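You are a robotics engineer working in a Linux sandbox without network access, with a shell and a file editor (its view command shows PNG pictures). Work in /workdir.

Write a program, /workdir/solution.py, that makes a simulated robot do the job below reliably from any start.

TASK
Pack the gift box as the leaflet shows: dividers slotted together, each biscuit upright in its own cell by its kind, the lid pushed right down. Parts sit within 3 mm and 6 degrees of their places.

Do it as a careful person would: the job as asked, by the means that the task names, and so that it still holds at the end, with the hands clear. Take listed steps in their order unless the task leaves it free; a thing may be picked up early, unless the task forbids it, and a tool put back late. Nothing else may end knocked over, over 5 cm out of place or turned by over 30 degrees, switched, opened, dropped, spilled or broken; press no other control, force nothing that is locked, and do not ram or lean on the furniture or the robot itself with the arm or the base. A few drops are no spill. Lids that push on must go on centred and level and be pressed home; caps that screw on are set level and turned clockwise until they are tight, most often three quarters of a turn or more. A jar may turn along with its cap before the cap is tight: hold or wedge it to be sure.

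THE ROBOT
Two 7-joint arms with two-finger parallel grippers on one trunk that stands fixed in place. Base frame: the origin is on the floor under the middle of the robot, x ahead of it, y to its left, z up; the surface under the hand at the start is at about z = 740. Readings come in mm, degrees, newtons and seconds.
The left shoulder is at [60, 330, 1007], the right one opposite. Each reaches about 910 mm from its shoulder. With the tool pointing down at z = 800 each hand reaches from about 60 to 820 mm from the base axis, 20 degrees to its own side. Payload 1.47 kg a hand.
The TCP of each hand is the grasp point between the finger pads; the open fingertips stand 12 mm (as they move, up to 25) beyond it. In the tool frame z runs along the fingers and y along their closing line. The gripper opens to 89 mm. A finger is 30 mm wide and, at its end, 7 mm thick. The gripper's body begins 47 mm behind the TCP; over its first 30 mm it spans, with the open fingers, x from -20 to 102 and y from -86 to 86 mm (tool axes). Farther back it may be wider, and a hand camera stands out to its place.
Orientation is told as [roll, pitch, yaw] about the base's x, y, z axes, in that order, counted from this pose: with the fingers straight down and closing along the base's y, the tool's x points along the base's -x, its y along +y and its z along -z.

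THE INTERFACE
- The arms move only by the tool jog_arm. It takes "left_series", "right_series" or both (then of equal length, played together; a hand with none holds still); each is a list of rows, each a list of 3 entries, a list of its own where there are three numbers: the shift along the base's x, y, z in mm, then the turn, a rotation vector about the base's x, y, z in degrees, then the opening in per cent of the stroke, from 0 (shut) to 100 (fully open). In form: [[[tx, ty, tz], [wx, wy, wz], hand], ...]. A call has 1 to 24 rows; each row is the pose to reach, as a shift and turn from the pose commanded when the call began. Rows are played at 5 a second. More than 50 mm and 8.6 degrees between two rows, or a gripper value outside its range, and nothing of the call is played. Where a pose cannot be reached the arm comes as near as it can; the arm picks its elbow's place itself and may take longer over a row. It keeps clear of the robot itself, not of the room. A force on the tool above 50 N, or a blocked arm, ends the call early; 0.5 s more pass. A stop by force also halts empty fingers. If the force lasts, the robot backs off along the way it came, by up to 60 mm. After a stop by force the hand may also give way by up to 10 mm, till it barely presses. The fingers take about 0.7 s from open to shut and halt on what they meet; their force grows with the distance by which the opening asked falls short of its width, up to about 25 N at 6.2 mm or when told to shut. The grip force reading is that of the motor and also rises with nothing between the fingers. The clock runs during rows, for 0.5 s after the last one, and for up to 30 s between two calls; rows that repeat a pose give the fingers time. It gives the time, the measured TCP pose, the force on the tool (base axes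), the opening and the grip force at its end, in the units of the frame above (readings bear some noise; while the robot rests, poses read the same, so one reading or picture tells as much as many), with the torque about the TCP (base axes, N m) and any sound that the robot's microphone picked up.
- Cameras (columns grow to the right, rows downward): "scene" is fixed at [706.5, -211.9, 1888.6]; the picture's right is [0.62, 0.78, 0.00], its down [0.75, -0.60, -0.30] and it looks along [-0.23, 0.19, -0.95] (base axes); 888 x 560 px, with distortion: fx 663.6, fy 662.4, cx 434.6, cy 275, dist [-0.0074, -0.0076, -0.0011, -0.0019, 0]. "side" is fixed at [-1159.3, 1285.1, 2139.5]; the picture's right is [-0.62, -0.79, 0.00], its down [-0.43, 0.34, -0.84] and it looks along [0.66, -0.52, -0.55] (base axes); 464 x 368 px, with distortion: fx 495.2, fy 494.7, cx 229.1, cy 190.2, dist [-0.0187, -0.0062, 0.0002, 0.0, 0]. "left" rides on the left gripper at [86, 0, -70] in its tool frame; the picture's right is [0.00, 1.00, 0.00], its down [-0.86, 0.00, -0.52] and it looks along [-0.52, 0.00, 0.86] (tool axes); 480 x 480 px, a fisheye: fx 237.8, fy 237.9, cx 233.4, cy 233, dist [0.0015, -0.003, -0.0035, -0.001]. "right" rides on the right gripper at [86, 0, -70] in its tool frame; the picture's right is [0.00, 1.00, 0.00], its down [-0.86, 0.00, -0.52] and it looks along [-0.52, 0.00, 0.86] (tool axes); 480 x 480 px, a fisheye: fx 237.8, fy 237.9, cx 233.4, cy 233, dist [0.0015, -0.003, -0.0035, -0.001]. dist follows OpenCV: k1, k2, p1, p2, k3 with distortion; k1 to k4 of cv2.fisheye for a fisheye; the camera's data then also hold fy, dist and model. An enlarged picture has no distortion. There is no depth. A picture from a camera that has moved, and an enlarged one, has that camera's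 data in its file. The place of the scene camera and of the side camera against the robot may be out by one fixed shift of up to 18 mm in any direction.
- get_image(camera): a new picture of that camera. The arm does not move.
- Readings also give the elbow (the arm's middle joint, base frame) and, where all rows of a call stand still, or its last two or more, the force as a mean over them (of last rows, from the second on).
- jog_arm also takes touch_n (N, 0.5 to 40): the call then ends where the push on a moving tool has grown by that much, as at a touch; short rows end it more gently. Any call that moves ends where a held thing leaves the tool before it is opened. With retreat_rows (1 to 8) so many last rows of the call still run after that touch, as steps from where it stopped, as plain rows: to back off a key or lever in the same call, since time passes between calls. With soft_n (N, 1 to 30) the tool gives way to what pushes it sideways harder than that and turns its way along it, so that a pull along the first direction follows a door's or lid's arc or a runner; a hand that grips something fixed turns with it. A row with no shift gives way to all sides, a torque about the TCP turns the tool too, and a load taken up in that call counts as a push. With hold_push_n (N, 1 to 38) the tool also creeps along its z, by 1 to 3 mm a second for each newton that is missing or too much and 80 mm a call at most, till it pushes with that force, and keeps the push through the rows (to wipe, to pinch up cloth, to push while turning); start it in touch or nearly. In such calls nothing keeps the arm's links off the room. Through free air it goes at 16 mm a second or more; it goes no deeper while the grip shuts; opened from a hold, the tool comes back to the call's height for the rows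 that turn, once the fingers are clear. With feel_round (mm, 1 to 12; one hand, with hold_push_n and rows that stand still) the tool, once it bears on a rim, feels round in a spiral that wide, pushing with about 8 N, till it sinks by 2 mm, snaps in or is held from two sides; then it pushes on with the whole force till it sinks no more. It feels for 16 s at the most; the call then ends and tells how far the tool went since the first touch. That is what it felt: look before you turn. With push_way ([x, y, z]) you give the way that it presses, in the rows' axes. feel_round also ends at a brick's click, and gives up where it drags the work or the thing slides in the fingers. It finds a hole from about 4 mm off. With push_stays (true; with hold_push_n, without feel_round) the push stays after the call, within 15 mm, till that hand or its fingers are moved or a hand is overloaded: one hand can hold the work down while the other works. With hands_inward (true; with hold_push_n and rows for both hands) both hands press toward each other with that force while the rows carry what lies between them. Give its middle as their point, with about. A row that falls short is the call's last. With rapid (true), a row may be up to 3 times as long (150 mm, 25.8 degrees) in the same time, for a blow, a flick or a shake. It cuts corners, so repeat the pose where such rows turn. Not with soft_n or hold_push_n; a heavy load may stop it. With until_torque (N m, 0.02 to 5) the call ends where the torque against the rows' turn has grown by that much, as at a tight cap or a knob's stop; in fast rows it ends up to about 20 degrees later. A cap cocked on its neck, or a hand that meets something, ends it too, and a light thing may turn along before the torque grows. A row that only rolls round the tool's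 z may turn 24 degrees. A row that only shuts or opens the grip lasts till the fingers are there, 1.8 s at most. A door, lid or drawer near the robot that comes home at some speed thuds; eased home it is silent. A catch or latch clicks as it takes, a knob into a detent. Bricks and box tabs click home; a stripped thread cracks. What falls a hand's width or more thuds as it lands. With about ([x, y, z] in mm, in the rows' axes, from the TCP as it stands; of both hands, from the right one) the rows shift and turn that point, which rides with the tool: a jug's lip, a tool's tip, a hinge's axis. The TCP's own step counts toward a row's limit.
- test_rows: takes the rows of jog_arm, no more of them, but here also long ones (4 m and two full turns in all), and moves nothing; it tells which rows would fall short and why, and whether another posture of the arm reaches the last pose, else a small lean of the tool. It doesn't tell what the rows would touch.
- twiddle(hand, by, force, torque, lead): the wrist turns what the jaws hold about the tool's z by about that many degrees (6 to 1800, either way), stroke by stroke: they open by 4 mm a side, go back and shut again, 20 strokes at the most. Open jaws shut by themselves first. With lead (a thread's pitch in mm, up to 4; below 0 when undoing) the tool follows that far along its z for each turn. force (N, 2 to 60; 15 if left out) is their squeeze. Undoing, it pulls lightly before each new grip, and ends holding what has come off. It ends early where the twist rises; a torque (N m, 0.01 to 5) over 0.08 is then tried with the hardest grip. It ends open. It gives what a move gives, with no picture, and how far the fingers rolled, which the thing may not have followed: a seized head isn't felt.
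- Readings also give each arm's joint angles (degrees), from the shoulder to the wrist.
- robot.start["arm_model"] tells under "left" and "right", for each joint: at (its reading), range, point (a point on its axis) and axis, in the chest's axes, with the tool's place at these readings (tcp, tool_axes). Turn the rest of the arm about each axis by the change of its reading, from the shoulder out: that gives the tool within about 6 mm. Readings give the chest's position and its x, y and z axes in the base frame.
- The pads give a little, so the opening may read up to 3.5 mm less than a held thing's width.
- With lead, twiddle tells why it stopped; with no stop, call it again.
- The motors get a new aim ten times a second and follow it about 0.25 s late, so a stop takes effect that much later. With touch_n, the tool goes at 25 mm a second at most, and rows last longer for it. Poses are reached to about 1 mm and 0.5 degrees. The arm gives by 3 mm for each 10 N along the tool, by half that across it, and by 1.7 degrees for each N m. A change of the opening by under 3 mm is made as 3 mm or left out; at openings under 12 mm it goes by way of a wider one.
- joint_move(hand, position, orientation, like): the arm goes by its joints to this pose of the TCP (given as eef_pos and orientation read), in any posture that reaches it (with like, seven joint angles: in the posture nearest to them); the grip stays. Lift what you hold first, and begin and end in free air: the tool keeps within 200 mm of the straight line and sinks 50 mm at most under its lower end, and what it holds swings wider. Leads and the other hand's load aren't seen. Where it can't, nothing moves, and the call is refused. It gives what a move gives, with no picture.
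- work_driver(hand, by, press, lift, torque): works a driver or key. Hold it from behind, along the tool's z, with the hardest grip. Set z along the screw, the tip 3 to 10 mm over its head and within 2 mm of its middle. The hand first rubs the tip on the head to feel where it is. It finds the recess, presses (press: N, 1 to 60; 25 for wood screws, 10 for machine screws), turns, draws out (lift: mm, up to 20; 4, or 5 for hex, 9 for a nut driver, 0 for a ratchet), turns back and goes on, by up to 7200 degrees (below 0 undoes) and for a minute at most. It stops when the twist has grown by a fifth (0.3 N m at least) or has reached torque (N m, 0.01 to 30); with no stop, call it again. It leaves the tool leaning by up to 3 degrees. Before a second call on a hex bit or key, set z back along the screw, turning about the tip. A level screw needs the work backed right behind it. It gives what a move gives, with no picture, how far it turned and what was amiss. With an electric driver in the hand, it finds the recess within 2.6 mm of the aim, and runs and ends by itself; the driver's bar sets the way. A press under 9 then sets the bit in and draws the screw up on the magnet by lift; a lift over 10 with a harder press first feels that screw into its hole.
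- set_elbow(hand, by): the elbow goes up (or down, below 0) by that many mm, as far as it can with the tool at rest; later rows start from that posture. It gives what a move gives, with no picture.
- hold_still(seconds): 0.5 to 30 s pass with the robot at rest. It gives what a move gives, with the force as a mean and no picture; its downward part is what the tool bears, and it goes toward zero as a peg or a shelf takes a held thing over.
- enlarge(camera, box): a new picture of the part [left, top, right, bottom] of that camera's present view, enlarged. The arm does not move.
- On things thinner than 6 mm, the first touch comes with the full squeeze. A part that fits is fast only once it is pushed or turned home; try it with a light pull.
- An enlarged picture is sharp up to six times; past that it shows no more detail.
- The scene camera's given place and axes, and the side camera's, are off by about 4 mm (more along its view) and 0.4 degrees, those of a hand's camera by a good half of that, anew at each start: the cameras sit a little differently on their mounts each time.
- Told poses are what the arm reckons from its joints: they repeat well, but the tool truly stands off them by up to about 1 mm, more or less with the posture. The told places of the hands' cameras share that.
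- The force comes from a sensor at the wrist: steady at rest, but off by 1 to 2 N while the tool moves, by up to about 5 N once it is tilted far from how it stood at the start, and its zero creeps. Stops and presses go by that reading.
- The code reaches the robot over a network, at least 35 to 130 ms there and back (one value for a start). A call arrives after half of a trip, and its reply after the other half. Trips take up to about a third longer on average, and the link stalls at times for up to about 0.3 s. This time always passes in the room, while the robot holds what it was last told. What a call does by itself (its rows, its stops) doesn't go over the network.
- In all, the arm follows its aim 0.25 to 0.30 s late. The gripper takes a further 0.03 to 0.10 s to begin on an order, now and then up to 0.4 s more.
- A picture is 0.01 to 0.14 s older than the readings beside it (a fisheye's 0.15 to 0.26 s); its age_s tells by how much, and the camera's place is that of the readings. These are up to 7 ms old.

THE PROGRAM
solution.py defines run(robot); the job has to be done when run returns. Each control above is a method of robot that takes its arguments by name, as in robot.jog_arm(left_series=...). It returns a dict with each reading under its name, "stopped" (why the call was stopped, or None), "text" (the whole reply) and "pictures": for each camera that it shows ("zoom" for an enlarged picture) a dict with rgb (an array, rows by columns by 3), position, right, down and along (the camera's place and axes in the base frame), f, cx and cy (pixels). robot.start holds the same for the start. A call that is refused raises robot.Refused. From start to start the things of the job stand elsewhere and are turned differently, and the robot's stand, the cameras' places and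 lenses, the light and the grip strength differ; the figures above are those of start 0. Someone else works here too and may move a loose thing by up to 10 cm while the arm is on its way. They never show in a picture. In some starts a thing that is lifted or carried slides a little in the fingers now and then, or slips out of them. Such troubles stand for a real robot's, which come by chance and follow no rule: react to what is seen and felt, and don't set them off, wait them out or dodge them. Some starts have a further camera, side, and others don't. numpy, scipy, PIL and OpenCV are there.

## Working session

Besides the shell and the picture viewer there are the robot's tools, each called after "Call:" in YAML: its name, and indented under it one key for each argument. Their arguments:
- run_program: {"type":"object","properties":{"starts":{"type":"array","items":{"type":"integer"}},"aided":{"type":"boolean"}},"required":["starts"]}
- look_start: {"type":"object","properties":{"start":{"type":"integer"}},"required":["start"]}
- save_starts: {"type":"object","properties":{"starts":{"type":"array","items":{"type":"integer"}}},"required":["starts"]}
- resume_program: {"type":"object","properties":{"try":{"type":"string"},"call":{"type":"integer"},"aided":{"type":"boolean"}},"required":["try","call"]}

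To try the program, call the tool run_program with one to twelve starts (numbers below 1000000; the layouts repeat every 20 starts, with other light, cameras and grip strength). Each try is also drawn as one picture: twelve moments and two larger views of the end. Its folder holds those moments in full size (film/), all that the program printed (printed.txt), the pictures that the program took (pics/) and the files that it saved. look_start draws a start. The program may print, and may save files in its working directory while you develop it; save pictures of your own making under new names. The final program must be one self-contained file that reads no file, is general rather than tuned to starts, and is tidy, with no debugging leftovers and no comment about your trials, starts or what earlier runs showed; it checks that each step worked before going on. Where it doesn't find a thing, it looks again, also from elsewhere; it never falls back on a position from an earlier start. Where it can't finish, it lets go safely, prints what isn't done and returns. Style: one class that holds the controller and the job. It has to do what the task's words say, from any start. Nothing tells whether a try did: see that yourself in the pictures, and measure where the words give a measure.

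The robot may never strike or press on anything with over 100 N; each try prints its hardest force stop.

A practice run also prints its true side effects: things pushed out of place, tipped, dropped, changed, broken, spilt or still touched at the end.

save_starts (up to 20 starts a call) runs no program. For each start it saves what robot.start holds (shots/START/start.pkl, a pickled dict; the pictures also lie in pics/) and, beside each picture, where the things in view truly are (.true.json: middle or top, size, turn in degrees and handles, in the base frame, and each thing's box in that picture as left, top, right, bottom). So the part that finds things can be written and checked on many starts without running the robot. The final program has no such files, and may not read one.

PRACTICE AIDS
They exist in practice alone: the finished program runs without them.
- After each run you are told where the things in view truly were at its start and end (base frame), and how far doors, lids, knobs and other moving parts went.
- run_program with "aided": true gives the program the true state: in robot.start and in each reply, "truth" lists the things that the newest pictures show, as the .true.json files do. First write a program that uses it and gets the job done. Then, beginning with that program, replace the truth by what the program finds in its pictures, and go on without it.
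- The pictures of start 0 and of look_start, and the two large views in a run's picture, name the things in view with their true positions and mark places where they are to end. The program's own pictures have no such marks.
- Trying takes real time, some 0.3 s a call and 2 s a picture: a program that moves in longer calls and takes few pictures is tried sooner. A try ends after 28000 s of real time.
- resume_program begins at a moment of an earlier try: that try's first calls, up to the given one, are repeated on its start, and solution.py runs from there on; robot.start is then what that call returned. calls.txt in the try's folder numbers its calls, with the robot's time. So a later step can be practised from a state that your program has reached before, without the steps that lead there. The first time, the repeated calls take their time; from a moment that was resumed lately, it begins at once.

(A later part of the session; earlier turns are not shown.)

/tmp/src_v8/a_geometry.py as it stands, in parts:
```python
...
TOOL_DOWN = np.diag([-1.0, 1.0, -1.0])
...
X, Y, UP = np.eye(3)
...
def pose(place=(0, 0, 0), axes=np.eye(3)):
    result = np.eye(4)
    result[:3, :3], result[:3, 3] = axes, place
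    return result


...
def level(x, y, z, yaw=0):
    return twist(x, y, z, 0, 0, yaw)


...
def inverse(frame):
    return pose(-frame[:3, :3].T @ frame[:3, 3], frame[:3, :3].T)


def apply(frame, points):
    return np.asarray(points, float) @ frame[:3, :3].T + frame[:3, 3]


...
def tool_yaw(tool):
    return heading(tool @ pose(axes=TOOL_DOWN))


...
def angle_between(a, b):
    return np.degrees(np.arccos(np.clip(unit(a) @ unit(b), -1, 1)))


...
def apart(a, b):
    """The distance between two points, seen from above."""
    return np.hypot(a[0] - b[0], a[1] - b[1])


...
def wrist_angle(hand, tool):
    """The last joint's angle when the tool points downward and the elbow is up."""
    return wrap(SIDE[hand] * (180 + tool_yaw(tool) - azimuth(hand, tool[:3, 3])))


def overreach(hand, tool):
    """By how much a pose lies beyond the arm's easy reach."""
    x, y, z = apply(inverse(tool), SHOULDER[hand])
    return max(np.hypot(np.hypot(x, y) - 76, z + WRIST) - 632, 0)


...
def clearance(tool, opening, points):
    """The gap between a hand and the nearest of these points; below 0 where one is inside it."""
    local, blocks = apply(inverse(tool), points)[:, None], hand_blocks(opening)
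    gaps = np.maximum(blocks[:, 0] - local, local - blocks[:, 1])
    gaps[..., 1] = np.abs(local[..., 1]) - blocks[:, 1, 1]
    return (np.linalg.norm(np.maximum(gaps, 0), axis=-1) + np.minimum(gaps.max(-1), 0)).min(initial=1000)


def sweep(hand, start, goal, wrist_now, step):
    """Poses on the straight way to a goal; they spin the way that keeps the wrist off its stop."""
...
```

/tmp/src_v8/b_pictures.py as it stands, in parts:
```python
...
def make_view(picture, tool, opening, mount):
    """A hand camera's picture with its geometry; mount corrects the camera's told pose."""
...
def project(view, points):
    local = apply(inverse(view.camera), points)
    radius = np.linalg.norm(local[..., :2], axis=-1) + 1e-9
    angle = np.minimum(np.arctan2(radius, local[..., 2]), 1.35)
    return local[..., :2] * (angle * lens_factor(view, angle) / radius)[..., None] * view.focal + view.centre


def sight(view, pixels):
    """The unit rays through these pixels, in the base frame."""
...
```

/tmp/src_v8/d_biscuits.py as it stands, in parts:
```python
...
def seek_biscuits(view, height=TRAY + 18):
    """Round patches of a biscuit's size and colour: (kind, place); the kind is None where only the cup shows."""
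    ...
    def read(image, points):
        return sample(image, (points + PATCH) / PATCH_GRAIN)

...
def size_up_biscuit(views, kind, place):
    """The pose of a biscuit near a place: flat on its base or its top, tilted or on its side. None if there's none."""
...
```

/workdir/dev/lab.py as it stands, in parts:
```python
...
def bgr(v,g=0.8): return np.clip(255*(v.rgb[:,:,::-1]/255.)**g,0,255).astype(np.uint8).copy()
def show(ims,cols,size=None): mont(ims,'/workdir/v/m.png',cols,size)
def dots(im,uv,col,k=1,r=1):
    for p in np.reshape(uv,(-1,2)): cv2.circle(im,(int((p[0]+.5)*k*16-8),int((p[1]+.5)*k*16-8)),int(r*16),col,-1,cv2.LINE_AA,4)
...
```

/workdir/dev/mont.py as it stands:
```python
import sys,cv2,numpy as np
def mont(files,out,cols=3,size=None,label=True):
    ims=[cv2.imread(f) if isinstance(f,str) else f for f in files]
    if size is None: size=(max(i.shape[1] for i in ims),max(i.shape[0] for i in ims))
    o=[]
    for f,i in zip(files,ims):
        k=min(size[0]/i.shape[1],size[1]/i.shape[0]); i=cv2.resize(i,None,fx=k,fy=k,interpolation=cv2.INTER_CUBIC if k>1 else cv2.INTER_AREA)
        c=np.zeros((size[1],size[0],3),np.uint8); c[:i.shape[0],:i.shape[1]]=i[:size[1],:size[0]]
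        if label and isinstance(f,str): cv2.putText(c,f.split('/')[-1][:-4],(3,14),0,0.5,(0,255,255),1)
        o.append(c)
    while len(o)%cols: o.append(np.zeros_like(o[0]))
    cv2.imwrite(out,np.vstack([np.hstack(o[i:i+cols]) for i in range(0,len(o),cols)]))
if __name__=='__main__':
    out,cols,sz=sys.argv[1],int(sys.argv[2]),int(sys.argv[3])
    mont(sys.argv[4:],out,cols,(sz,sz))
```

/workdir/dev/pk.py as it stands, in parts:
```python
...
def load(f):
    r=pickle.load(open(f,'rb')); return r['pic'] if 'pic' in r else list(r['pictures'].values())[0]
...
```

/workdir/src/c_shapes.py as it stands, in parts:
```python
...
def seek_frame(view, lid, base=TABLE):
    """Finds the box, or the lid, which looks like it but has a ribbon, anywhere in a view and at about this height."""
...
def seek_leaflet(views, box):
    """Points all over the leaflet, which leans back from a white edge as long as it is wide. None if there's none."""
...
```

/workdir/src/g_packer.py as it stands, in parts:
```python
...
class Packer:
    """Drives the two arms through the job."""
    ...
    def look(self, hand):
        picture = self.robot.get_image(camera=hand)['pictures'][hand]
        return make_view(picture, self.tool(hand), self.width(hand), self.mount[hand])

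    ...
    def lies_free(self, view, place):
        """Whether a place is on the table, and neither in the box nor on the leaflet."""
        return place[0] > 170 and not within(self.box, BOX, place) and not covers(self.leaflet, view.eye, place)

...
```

View /workdir/v/m.png

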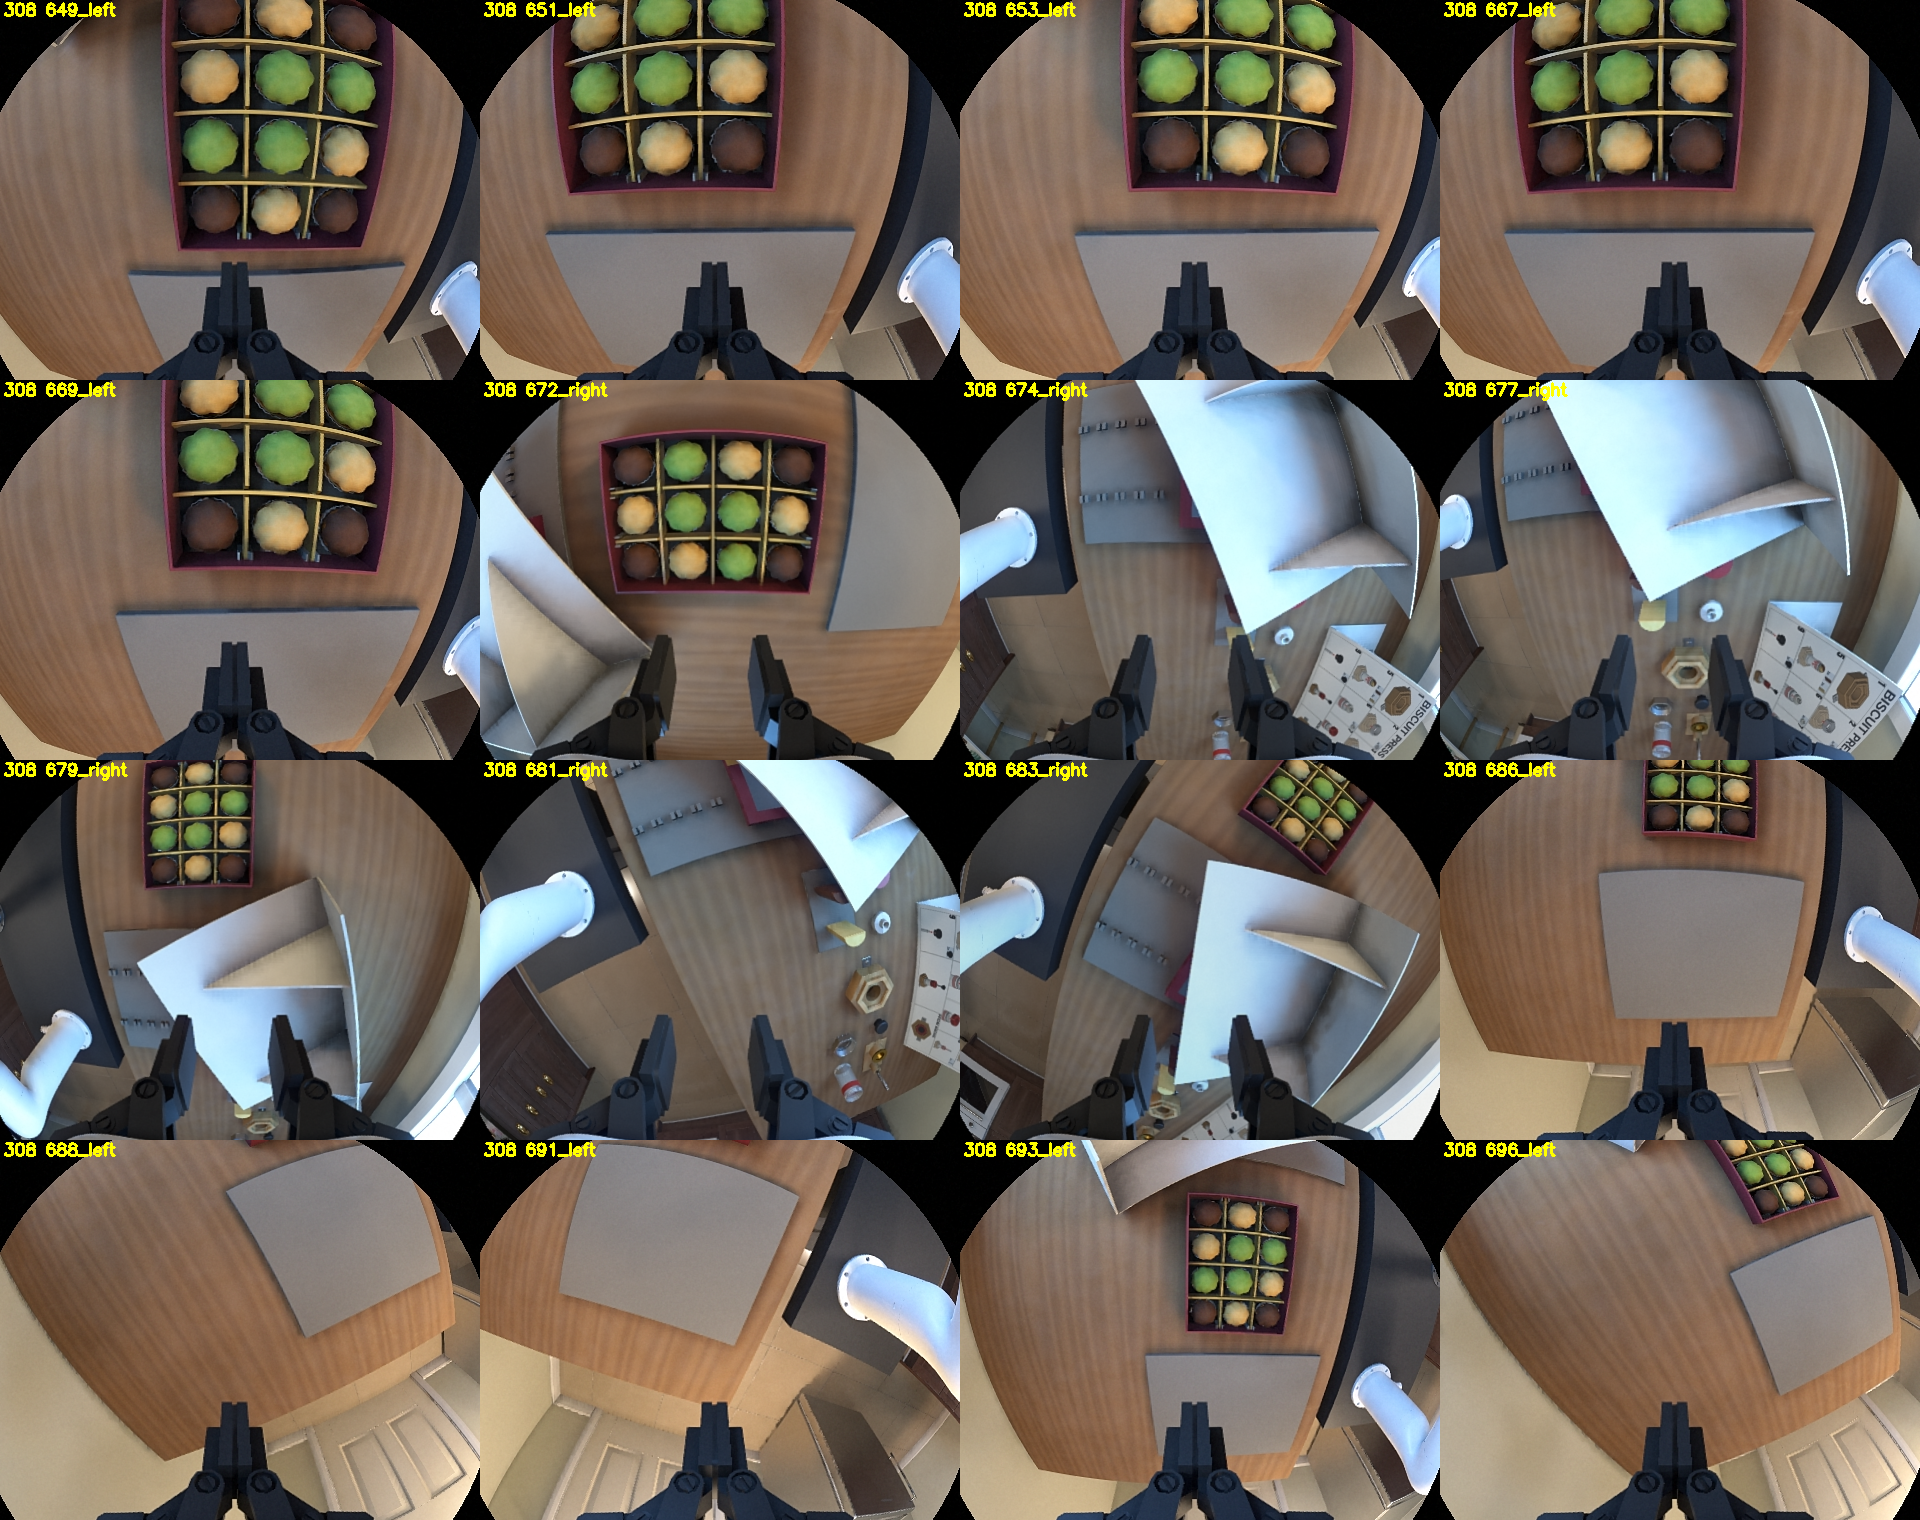

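View /workdir/runs/032_start308/film.png

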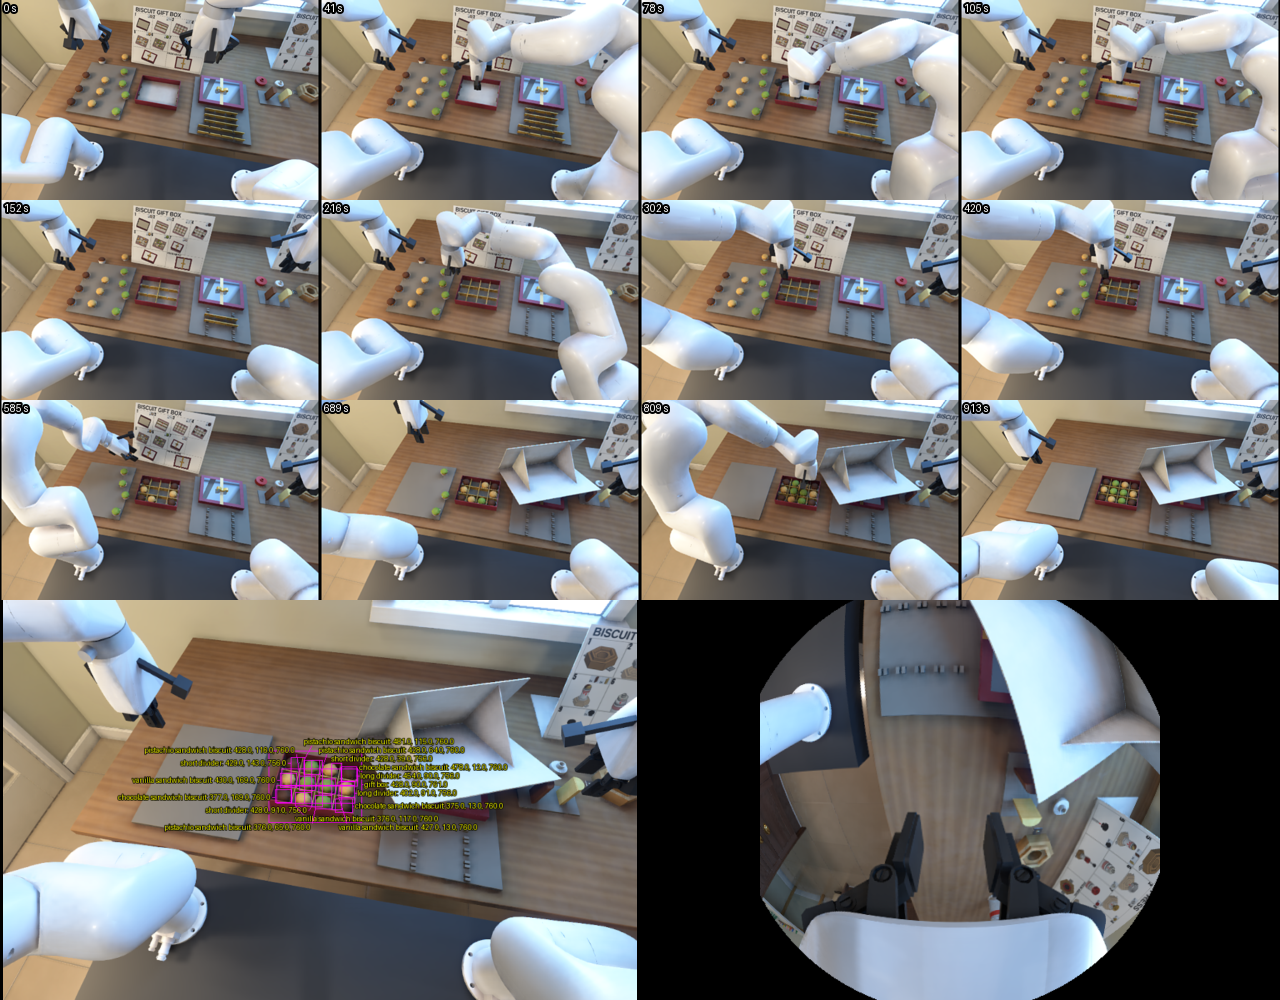

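```bash
cd /workdir; cat > dev/span.py <<'EOF'
# the hand pictures of a run between two times, with the camera's place
import sys,glob,cv2,json,numpy as np
sys.path.insert(0,'/workdir/dev')
from mont import mont
r='/workdir/runs/'+sys.argv[1]; a,b=map(float,sys.argv[2:4])
ts=[float(l.split()[1]) for l in open(r+'/calls.txt') if 'get_image' in l]
fs=[f for f in sorted(glob.glob(r+'/pics/*.png'),key=lambda f:int(f.split('/')[-1].split('_')[0])) if not f.split('/')[-1].startswith('000')]
print(len(ts),len(fs)); ims=[]
for t,f in zip(ts,fs):
    if a<=t<=b:
        j=json.load(open(f[:-4]+'.json')); p=np.round(j['position']).astype(int)
        im=cv2.resize(cv2.imread(f)[:400],(384,320),interpolation=cv2.INTER_AREA); cv2.putText(im,'%s %.0fs %s'%(f.split('/')[-1][:-4],t,p),(3,15),0,0.5,(0,255,255),2); ims.append(im)
mont(ims[:int(sys.argv[4]) if len(sys.argv)>4 else 20],'/workdir/v/m.png',5,None)
EOF
python3 dev/span.py 032_start308 555 680; awk '$2>555 && $2<680' runs/032_start308/calls.txt | tr '\n' ';' | sed 's/jog_arm/j/g; s/get_image/IMG/g; s/ s / /g' | cut -c1-1800
```

```text
177 177
390 557.5 j;391 558.5 j;392 558.5 IMG;393 564.1 j;394 566.8 j;395 566.8 IMG;396 570.0 j;397 570.0 IMG;398 572.4 j;399 572.4 IMG;400 584.7 j;401 584.7 IMG;402 586.4 j;403 587.6 j;404 589.6 j;405 589.7 IMG;406 591.1 j;407 591.2 IMG;408 596.2 j;409 600.9 j;410 600.9 IMG;411 602.1 j;412 602.1 IMG;413 603.7 j;414 603.8 IMG;415 605.6 j;416 605.7 IMG;417 607.1 j;418 607.2 IMG;419 614.4 j;420 614.4 IMG;421 618.1 j;422 618.1 IMG;423 625.1 j;424 625.1 IMG;425 630.3 j;426 630.4 IMG;427 631.6 j;428 631.7 IMG;429 632.7 j;430 632.8 IMG;431 634.7 j;432 635.7 j;433 637.9 j;434 638.9 j;435 639.8 j;436 640.6 j;437 641.6 j;438 643.0 j;439 645.0 j;440 648.1 j;441 649.1 j;442 649.1 IMG;443 650.2 j;444 652.8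 j;445 653.8 j;446 655.0 j;447 656.7 j;448 656.7 IMG;449 659.9 j;450 660.0 IMG;451 662.8 j;452 662.8 IMG;453 664.7 j;454 664.7 IMG;455 666.2 j;456 666.2 IMG;457 668.0 j;458 669.0 j;459 671.0 j;460 672.0 j;461 673.4 j;462 674.4 j;463 675.8 j;464 678.6 j;465 678.7 IMG;466 679.7 j;
```

View /workdir/v/m.png

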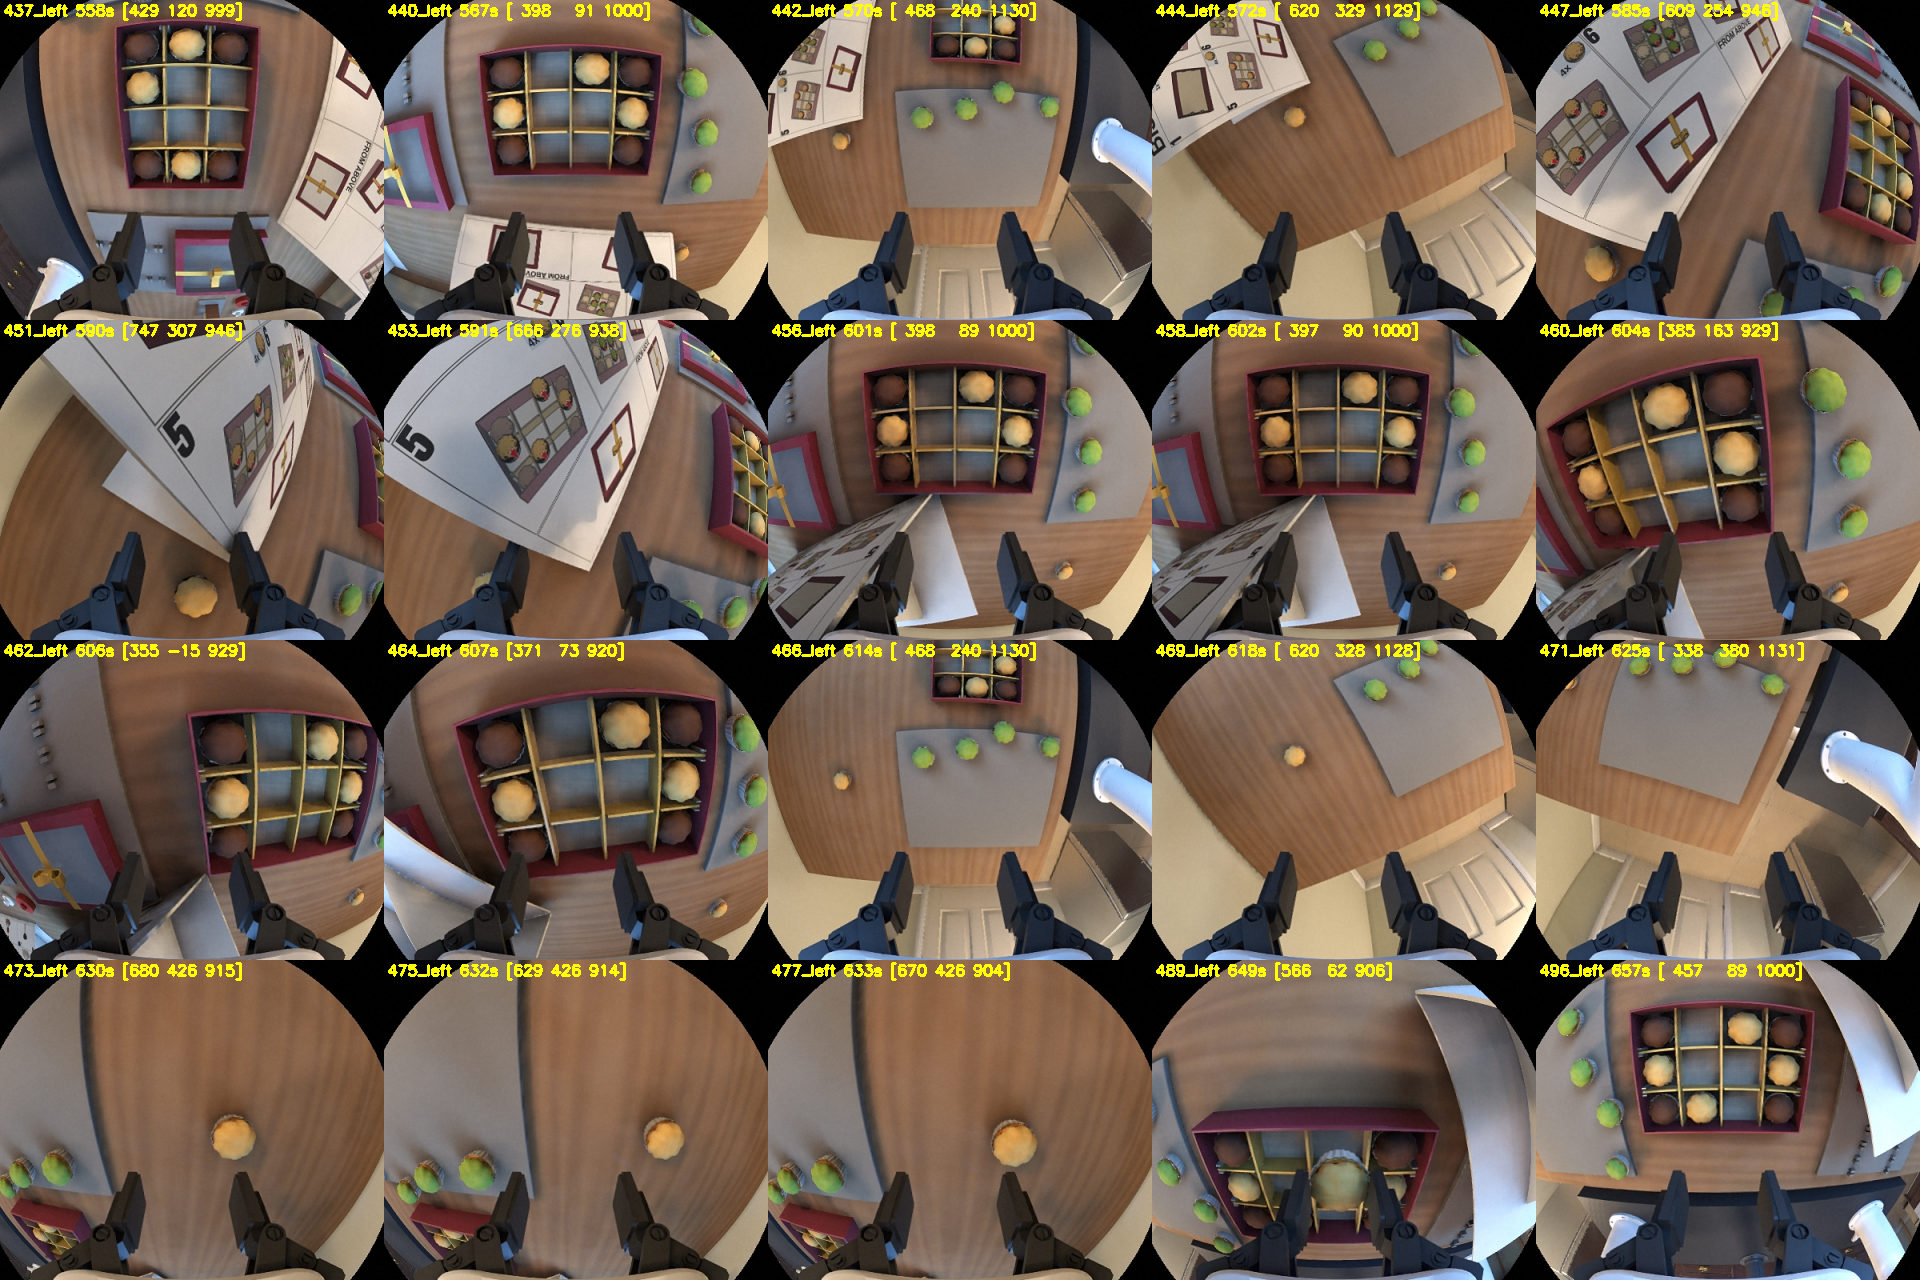

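```bash
cd /workdir; cat >> dev/lab.py <<'EOF'
import json
_CAM=pose((86,0,-70),Rotation.from_matrix(np.array([[0,1,0],[-0.857,0,-0.515],[-0.515,0,0.857]]).T).as_matrix())
def picfiles(run): return [f for f in sorted(glob.glob(f'/workdir/runs/{run}/pics/*.png'),key=lambda f:int(f.split('/')[-1].split('_')[0])) if not f.split('/')[-1].startswith('000')]
def P(run,n,w=58):
    f=n if isinstance(n,str) else glob.glob(f'/workdir/runs/{run}/pics/{n:03d}_*.png')[0]
    j=json.load(open(f[:-4]+'.json')); j['rgb']=cv2.imread(f)[:,:,::-1]
    R=Rotation.from_matrix(np.column_stack([j['right'],j['down'],j['along']])).as_matrix()
    v=make_view(j,pose(j['position'],R)@inverse(_CAM),w,np.eye(4)); v.hand='left' if 'left' in f else 'right'; return v
def fm(x): return 'T(%.0f %.0f %.0f|%.0f t%.0f)'%(*x[:3,3],tool_yaw(x),angle_between(x[:3,2],-UP))
EOF
cat > /tmp/t.py <<'EOF'
exec(open('/workdir/dev/lab.py').read()); exec(open('/workdir/src/g_packer.py').read())
run='032_start308'; fs=picfiles(run)
vs=[P(run,f,88) for f in fs[:2]]; box=seek_frame(vs[1],False); leaf=seek_leaflet(vs,box)
print('box',box[:3,3]); print('leaflet corners',leaf[[0,35,-36,-1]].round())
T={n:P(run,n).tool for n in (444,447,451,453,456,458,460,462,464,466)}
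for n,t in T.items(): print(n,fm(t),'clear %.0f'%clearance(t,60,leaf),'over %.0f'%overreach('left',t),'wrist',apply(t,(0,0,-247)).round(),'J7 %.0f'%wrist_angle('left',t))
a,b=T[453],T[456]; front=leaf[:,0].min()-110
st=[a]+[level(min(front-s[0,3],0),0,0)@s for s in (a,b)]+[b]
for s,g in zip(st,st[1:]):
    print(fm(s),'->',fm(g),[int(clearance(t,60,leaf)) for t in sweep('left',s,g,wrist_angle('left',s),25)])
print('direct',[int(clearance(t,60,leaf)) for t in sweep('left',a,b,wrist_angle('left',a),25)])
v=P(run,444); print(seek_biscuits(v))
ims=[]
for n in (444,447,451,453):
    v=P(run,n); im=bgr(v); dots(im,project(v,leaf),(0,0,255),1,0.7); ims.append(im)
show(ims,4)
EOF
python3 /tmp/t.py
```

```text
box [429.75  92.61 741.73]
leaflet corners [[ 602. -139.  740.]
 [ 632.  285.  740.]
 [ 742. -149. 1005.]
 [ 772.  275. 1005.]]
444 T(663 404 1059|60 t0) clear 129 over 0 wrist [ 664.  403. 1306.] J7 -127
447 T(605 265 836|111 t45) clear 23 over 0 wrist [ 543.  427. 1012.] J7 -63
451 T(743 317 835|111 t45) clear -2 over 0 wrist [ 681.  481. 1010.] J7 -68
453 T(662 287 828|111 t45) clear -6 over 0 wrist [ 600.  450. 1002.] J7 -65
456 T(484 88 930|-1 t0) clear 182 over 0 wrist [ 483.   87. 1177.] J7 -151
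458 T(483 89 930|-1 t0) clear 183 over 0 wrist [ 483.   88. 1177.] J7 -151
460 T(470 149 859|-10 t0) clear 164 over 0 wrist [ 470.  149. 1106.] J7 -166
462 T(440 -30 860|-10 t0) clear 180 over 0 wrist [ 439.  -29. 1107.] J7 -146
464 T(456 59 850|-9 t0) clear 166 over 0 wrist [ 455.   60. 1097.] J7 -155
466 T(469 326 1060|90 t0) clear 252 over 0 wrist [ 467.  327. 1307.] J7 -90
T(662 287 828|111 t45) -> T(492 287 828|111 t45) [-3, 14, 35, 56, 77, 98, 120]
T(492 287 828|111 t45) -> T(484 88 930|-1 t0) [121, 123, 123, 123, 124, 123, 123, 124, 125, 128, 131, 136, 141, 147, 154, 162, 171, 176, 181]
T(484 88 930|-1 t0) -> T(484 88 930|-1 t0) [181]
direct [-6, -5, 1, 6, 15, 22, 29, 37, 47, 57, 68, 81, 94, 108, 123, 139, 155, 169, 181]
[('chocolate', array([930. , 105.3, 768. ])), ('chocolate', array([726. , 109.3, 768. ])), ('vanilla', array([800. , 113.3, 768. ])), ('chocolate', array([682. , 131.3, 768. ])), ('chocolate', array([836. , 135.3, 768. ])), ('chocolate', array([952. , 151.3, 768. ])), ('chocolate', array([762. , 155.3, 768. ])), ('chocolate', array([656. , 165.3, 768. ])), ('vanilla', array([680. , 177.3, 768. ])), ('chocolate', array([866. , 205.3, 768. ])), ('chocolate', array([784. , 207.3, 768. ])), ('chocolate', array([676. , 221.3, 768. ])), ('chocolate', array([748. , 241.3, 768. ])), (None, array([838. , 273.3, 768. ])), ('pistachio', array([444. , 289.3, 768. ])), (None, array([664. , 291.3, 768. ])), ('vanilla', array([1008. ,  303.3,  768. ])), ('pistachio', array([528. , 305.3, 768. ])), ('vanilla', array([722. , 343.3, 768. ])), ('vanilla', array([1006. ,  389.3,  768. ])), ('vanilla', array([1006. ,  429.3,  768. ]))]
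```

View /workdir/v/m.png

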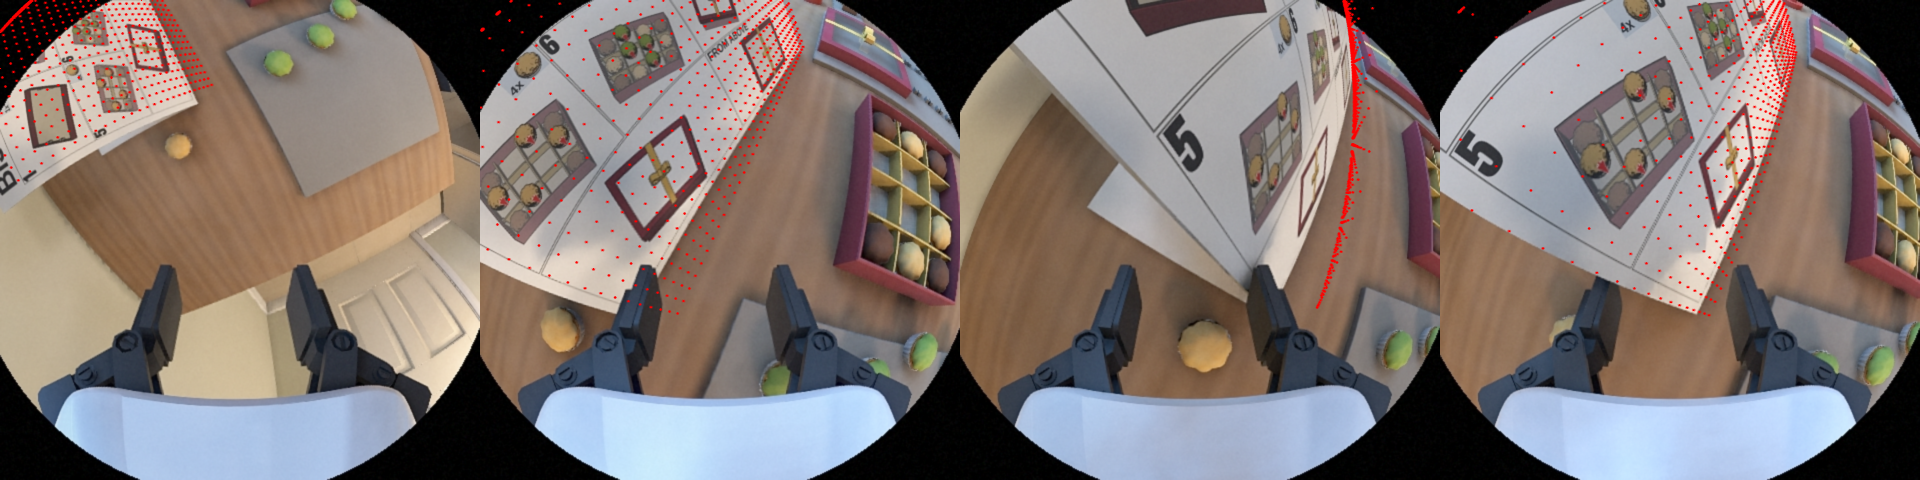

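```bash
cd /workdir; cat > dev/fd.py <<'EOF'
# first and last film frame of each try, laid over each other: what moved shows red and cyan
import sys,glob,cv2,numpy as np
sys.path.insert(0,'/workdir/dev')
from mont import mont
ims=[]
for r in sorted(sum([glob.glob('/workdir/runs/%s_*'%a) for a in sys.argv[1:]],[])):
    fs=sorted(glob.glob(r+'/film/*.png')); a,b=(cv2.imread(f,0) for f in (fs[0],fs[-1]))
    im=cv2.resize(np.dstack([b,b,a]),(480,300),interpolation=cv2.INTER_AREA); cv2.putText(im,r.split('start')[1],(3,15),0,0.55,(0,255,255),2); ims.append(im)
mont(ims,'/workdir/v/m.png',4,None)
EOF
python3 dev/fd.py 031 032
```

```text
(no output)
```

View /workdir/v/m.png

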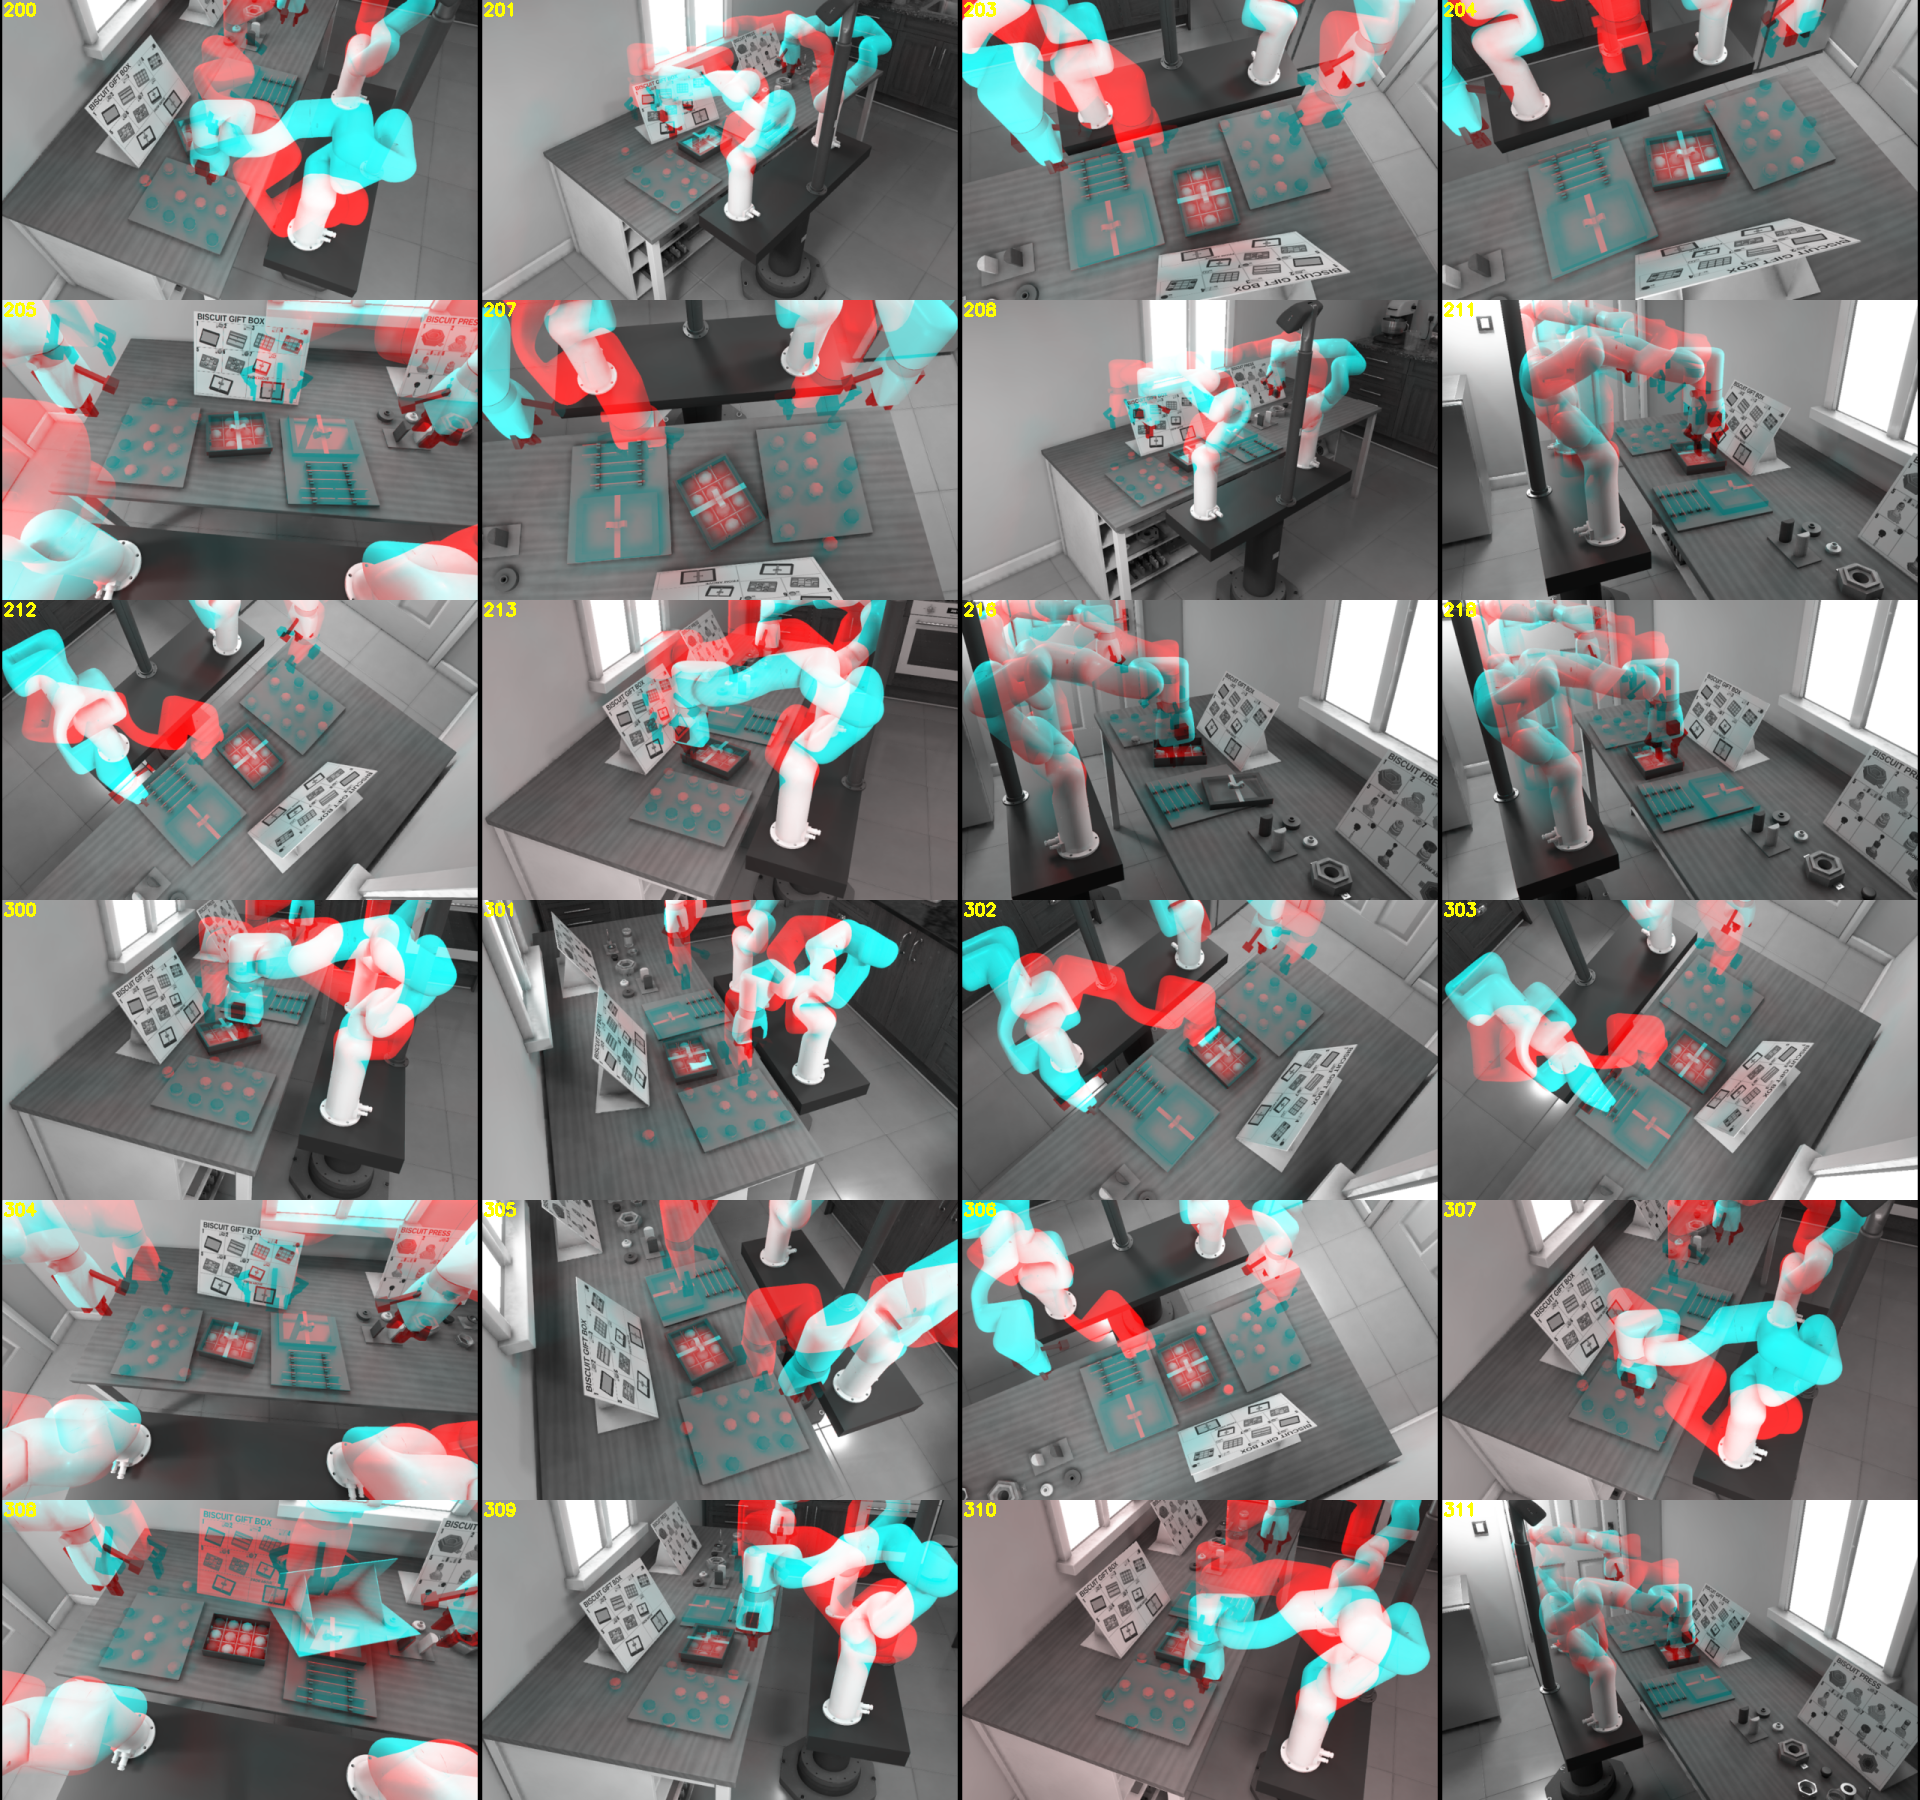

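```bash
cd /workdir; cat > /tmp/t.py <<'EOF'
exec(open('/workdir/dev/lab.py').read()); exec(open('/workdir/src/g_packer.py').read())
run='032_start308'; fs=picfiles(run)
vs=[P(run,f,88) for f in fs[:2]]; box=seek_frame(vs[1],False); leaf=seek_leaflet(vs,box)
p=Packer(SimpleNamespace(start={})); p.box=box; p.leaflet=leaf
for n in (442,444,466,469):
    v=P(run,n,47)
    for s,pl in seek_biscuits(v):
        if s in('vanilla',None) and p.lies_free(v,pl):
            b=size_up_biscuit([v],s,pl); print(n,s,pl,b and (b.place.round(),round(b.score,2),b.axis.round(2)))
        elif apart(pl,(722,343))<30: print(n,'covered',s,pl)
v=P(run,451)
for px in ((128,207),(287,302)):
    r=sight(v,np.array([px],float))[0]; print(v.eye+r*(742-v.eye[2])/r[2])
# least gaps to the leaflet at the view poses of earlier tries
for r in sorted(glob.glob('/workdir/runs/031_*')):
    g=[]
    for f in glob.glob(r+'/v*.pkl'):
        d=pickle.load(open(f,'rb')); h=d['hand']; n=d['now']
        if len(d['leaflet']):
            T=pose(n[h+'_eef_pos'],Rotation.from_euler('xyz',n[h+'_orientation'],degrees=True).as_matrix()@TOOL_DOWN); g.append(clearance(T,60,d['leaflet'])); lf=d['leaflet']; bx=d['box']
    print(r[-3:],np.sort(g)[:4].round(),'box',bx[:2,3].round(),lf[[0,35],:2].round().ravel())
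EOF
python3 /tmp/t.py
```

```text
442 vanilla [722.3 344.4 768. ] (array([718., 338., 772.]), np.float64(0.61), array([0., 0., 1.]))
444 None [838.  273.3 768. ] None
444 None [664.  291.3 768. ] None
444 vanilla [1008.   303.3  768. ] None
444 vanilla [722.  343.3 768. ] (array([723., 341., 767.]), np.float64(0.54), array([0., 0., 1.]))
444 vanilla [1006.   389.3  768. ] None
444 vanilla [1006.   429.3  768. ] None
466 vanilla [722.  344.5 768. ] (array([717., 338., 773.]), np.float64(0.54), array([0., 0., 1.]))
469 vanilla [1008.   308.1  768. ] None
469 vanilla [720.  344.1 768. ] (array([720., 340., 775.]), np.float64(0.6), array([0.12, 0.33, 0.94]))
469 vanilla [1006.   454.1  768. ] None
[870.16 270.95 742.  ]
[699.86 299.97 742.  ]
200 [22. 27. 57. 57.] box [532.  58.] [ 689. -128.  704.  297.]
201 [21. 50. 56. 69.] box [474. 106.] [ 600. -138.  688.  277.]
203 [23. 43. 43. 44.] box [483. -55.] [ 611. -236.  670.  185.]
204 [ 57.  59. 106. 119.] box [452.  55.] [ 662. -175.  736.  244.]
205 [23. 51. 79. 93.] box [510.  45.] [ 683. -186.  712.  238.]
207 [23. 39. 41. 41.] box [508.  15.] [ 683. -169.  683.  256.]
208 [24. 28. 31. 65.] box [429.  90.] [ 602. -133.  632.  291.]
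211 [22. 24. 26. 36.] box [534.  15.] [ 676. -185.  676.  240.]
212 [28. 53. 78. 91.] box [488.   5.] [ 682. -217.  726.  206.]
213 [20. 26. 73. 79.] box [425.  49.] [ 625. -182.  640.  243.]
216 [21. 25. 27. 36.] box [540.  47.] [ 714. -171.  714.  254.]
218 [20. 22. 37. 70.] box [476. -35.] [ 731. -244.  702.  180.]
```

```bash
cd /workdir; python3 dev/span.py 032_start308 470 560 20
```

```text
177 177
```

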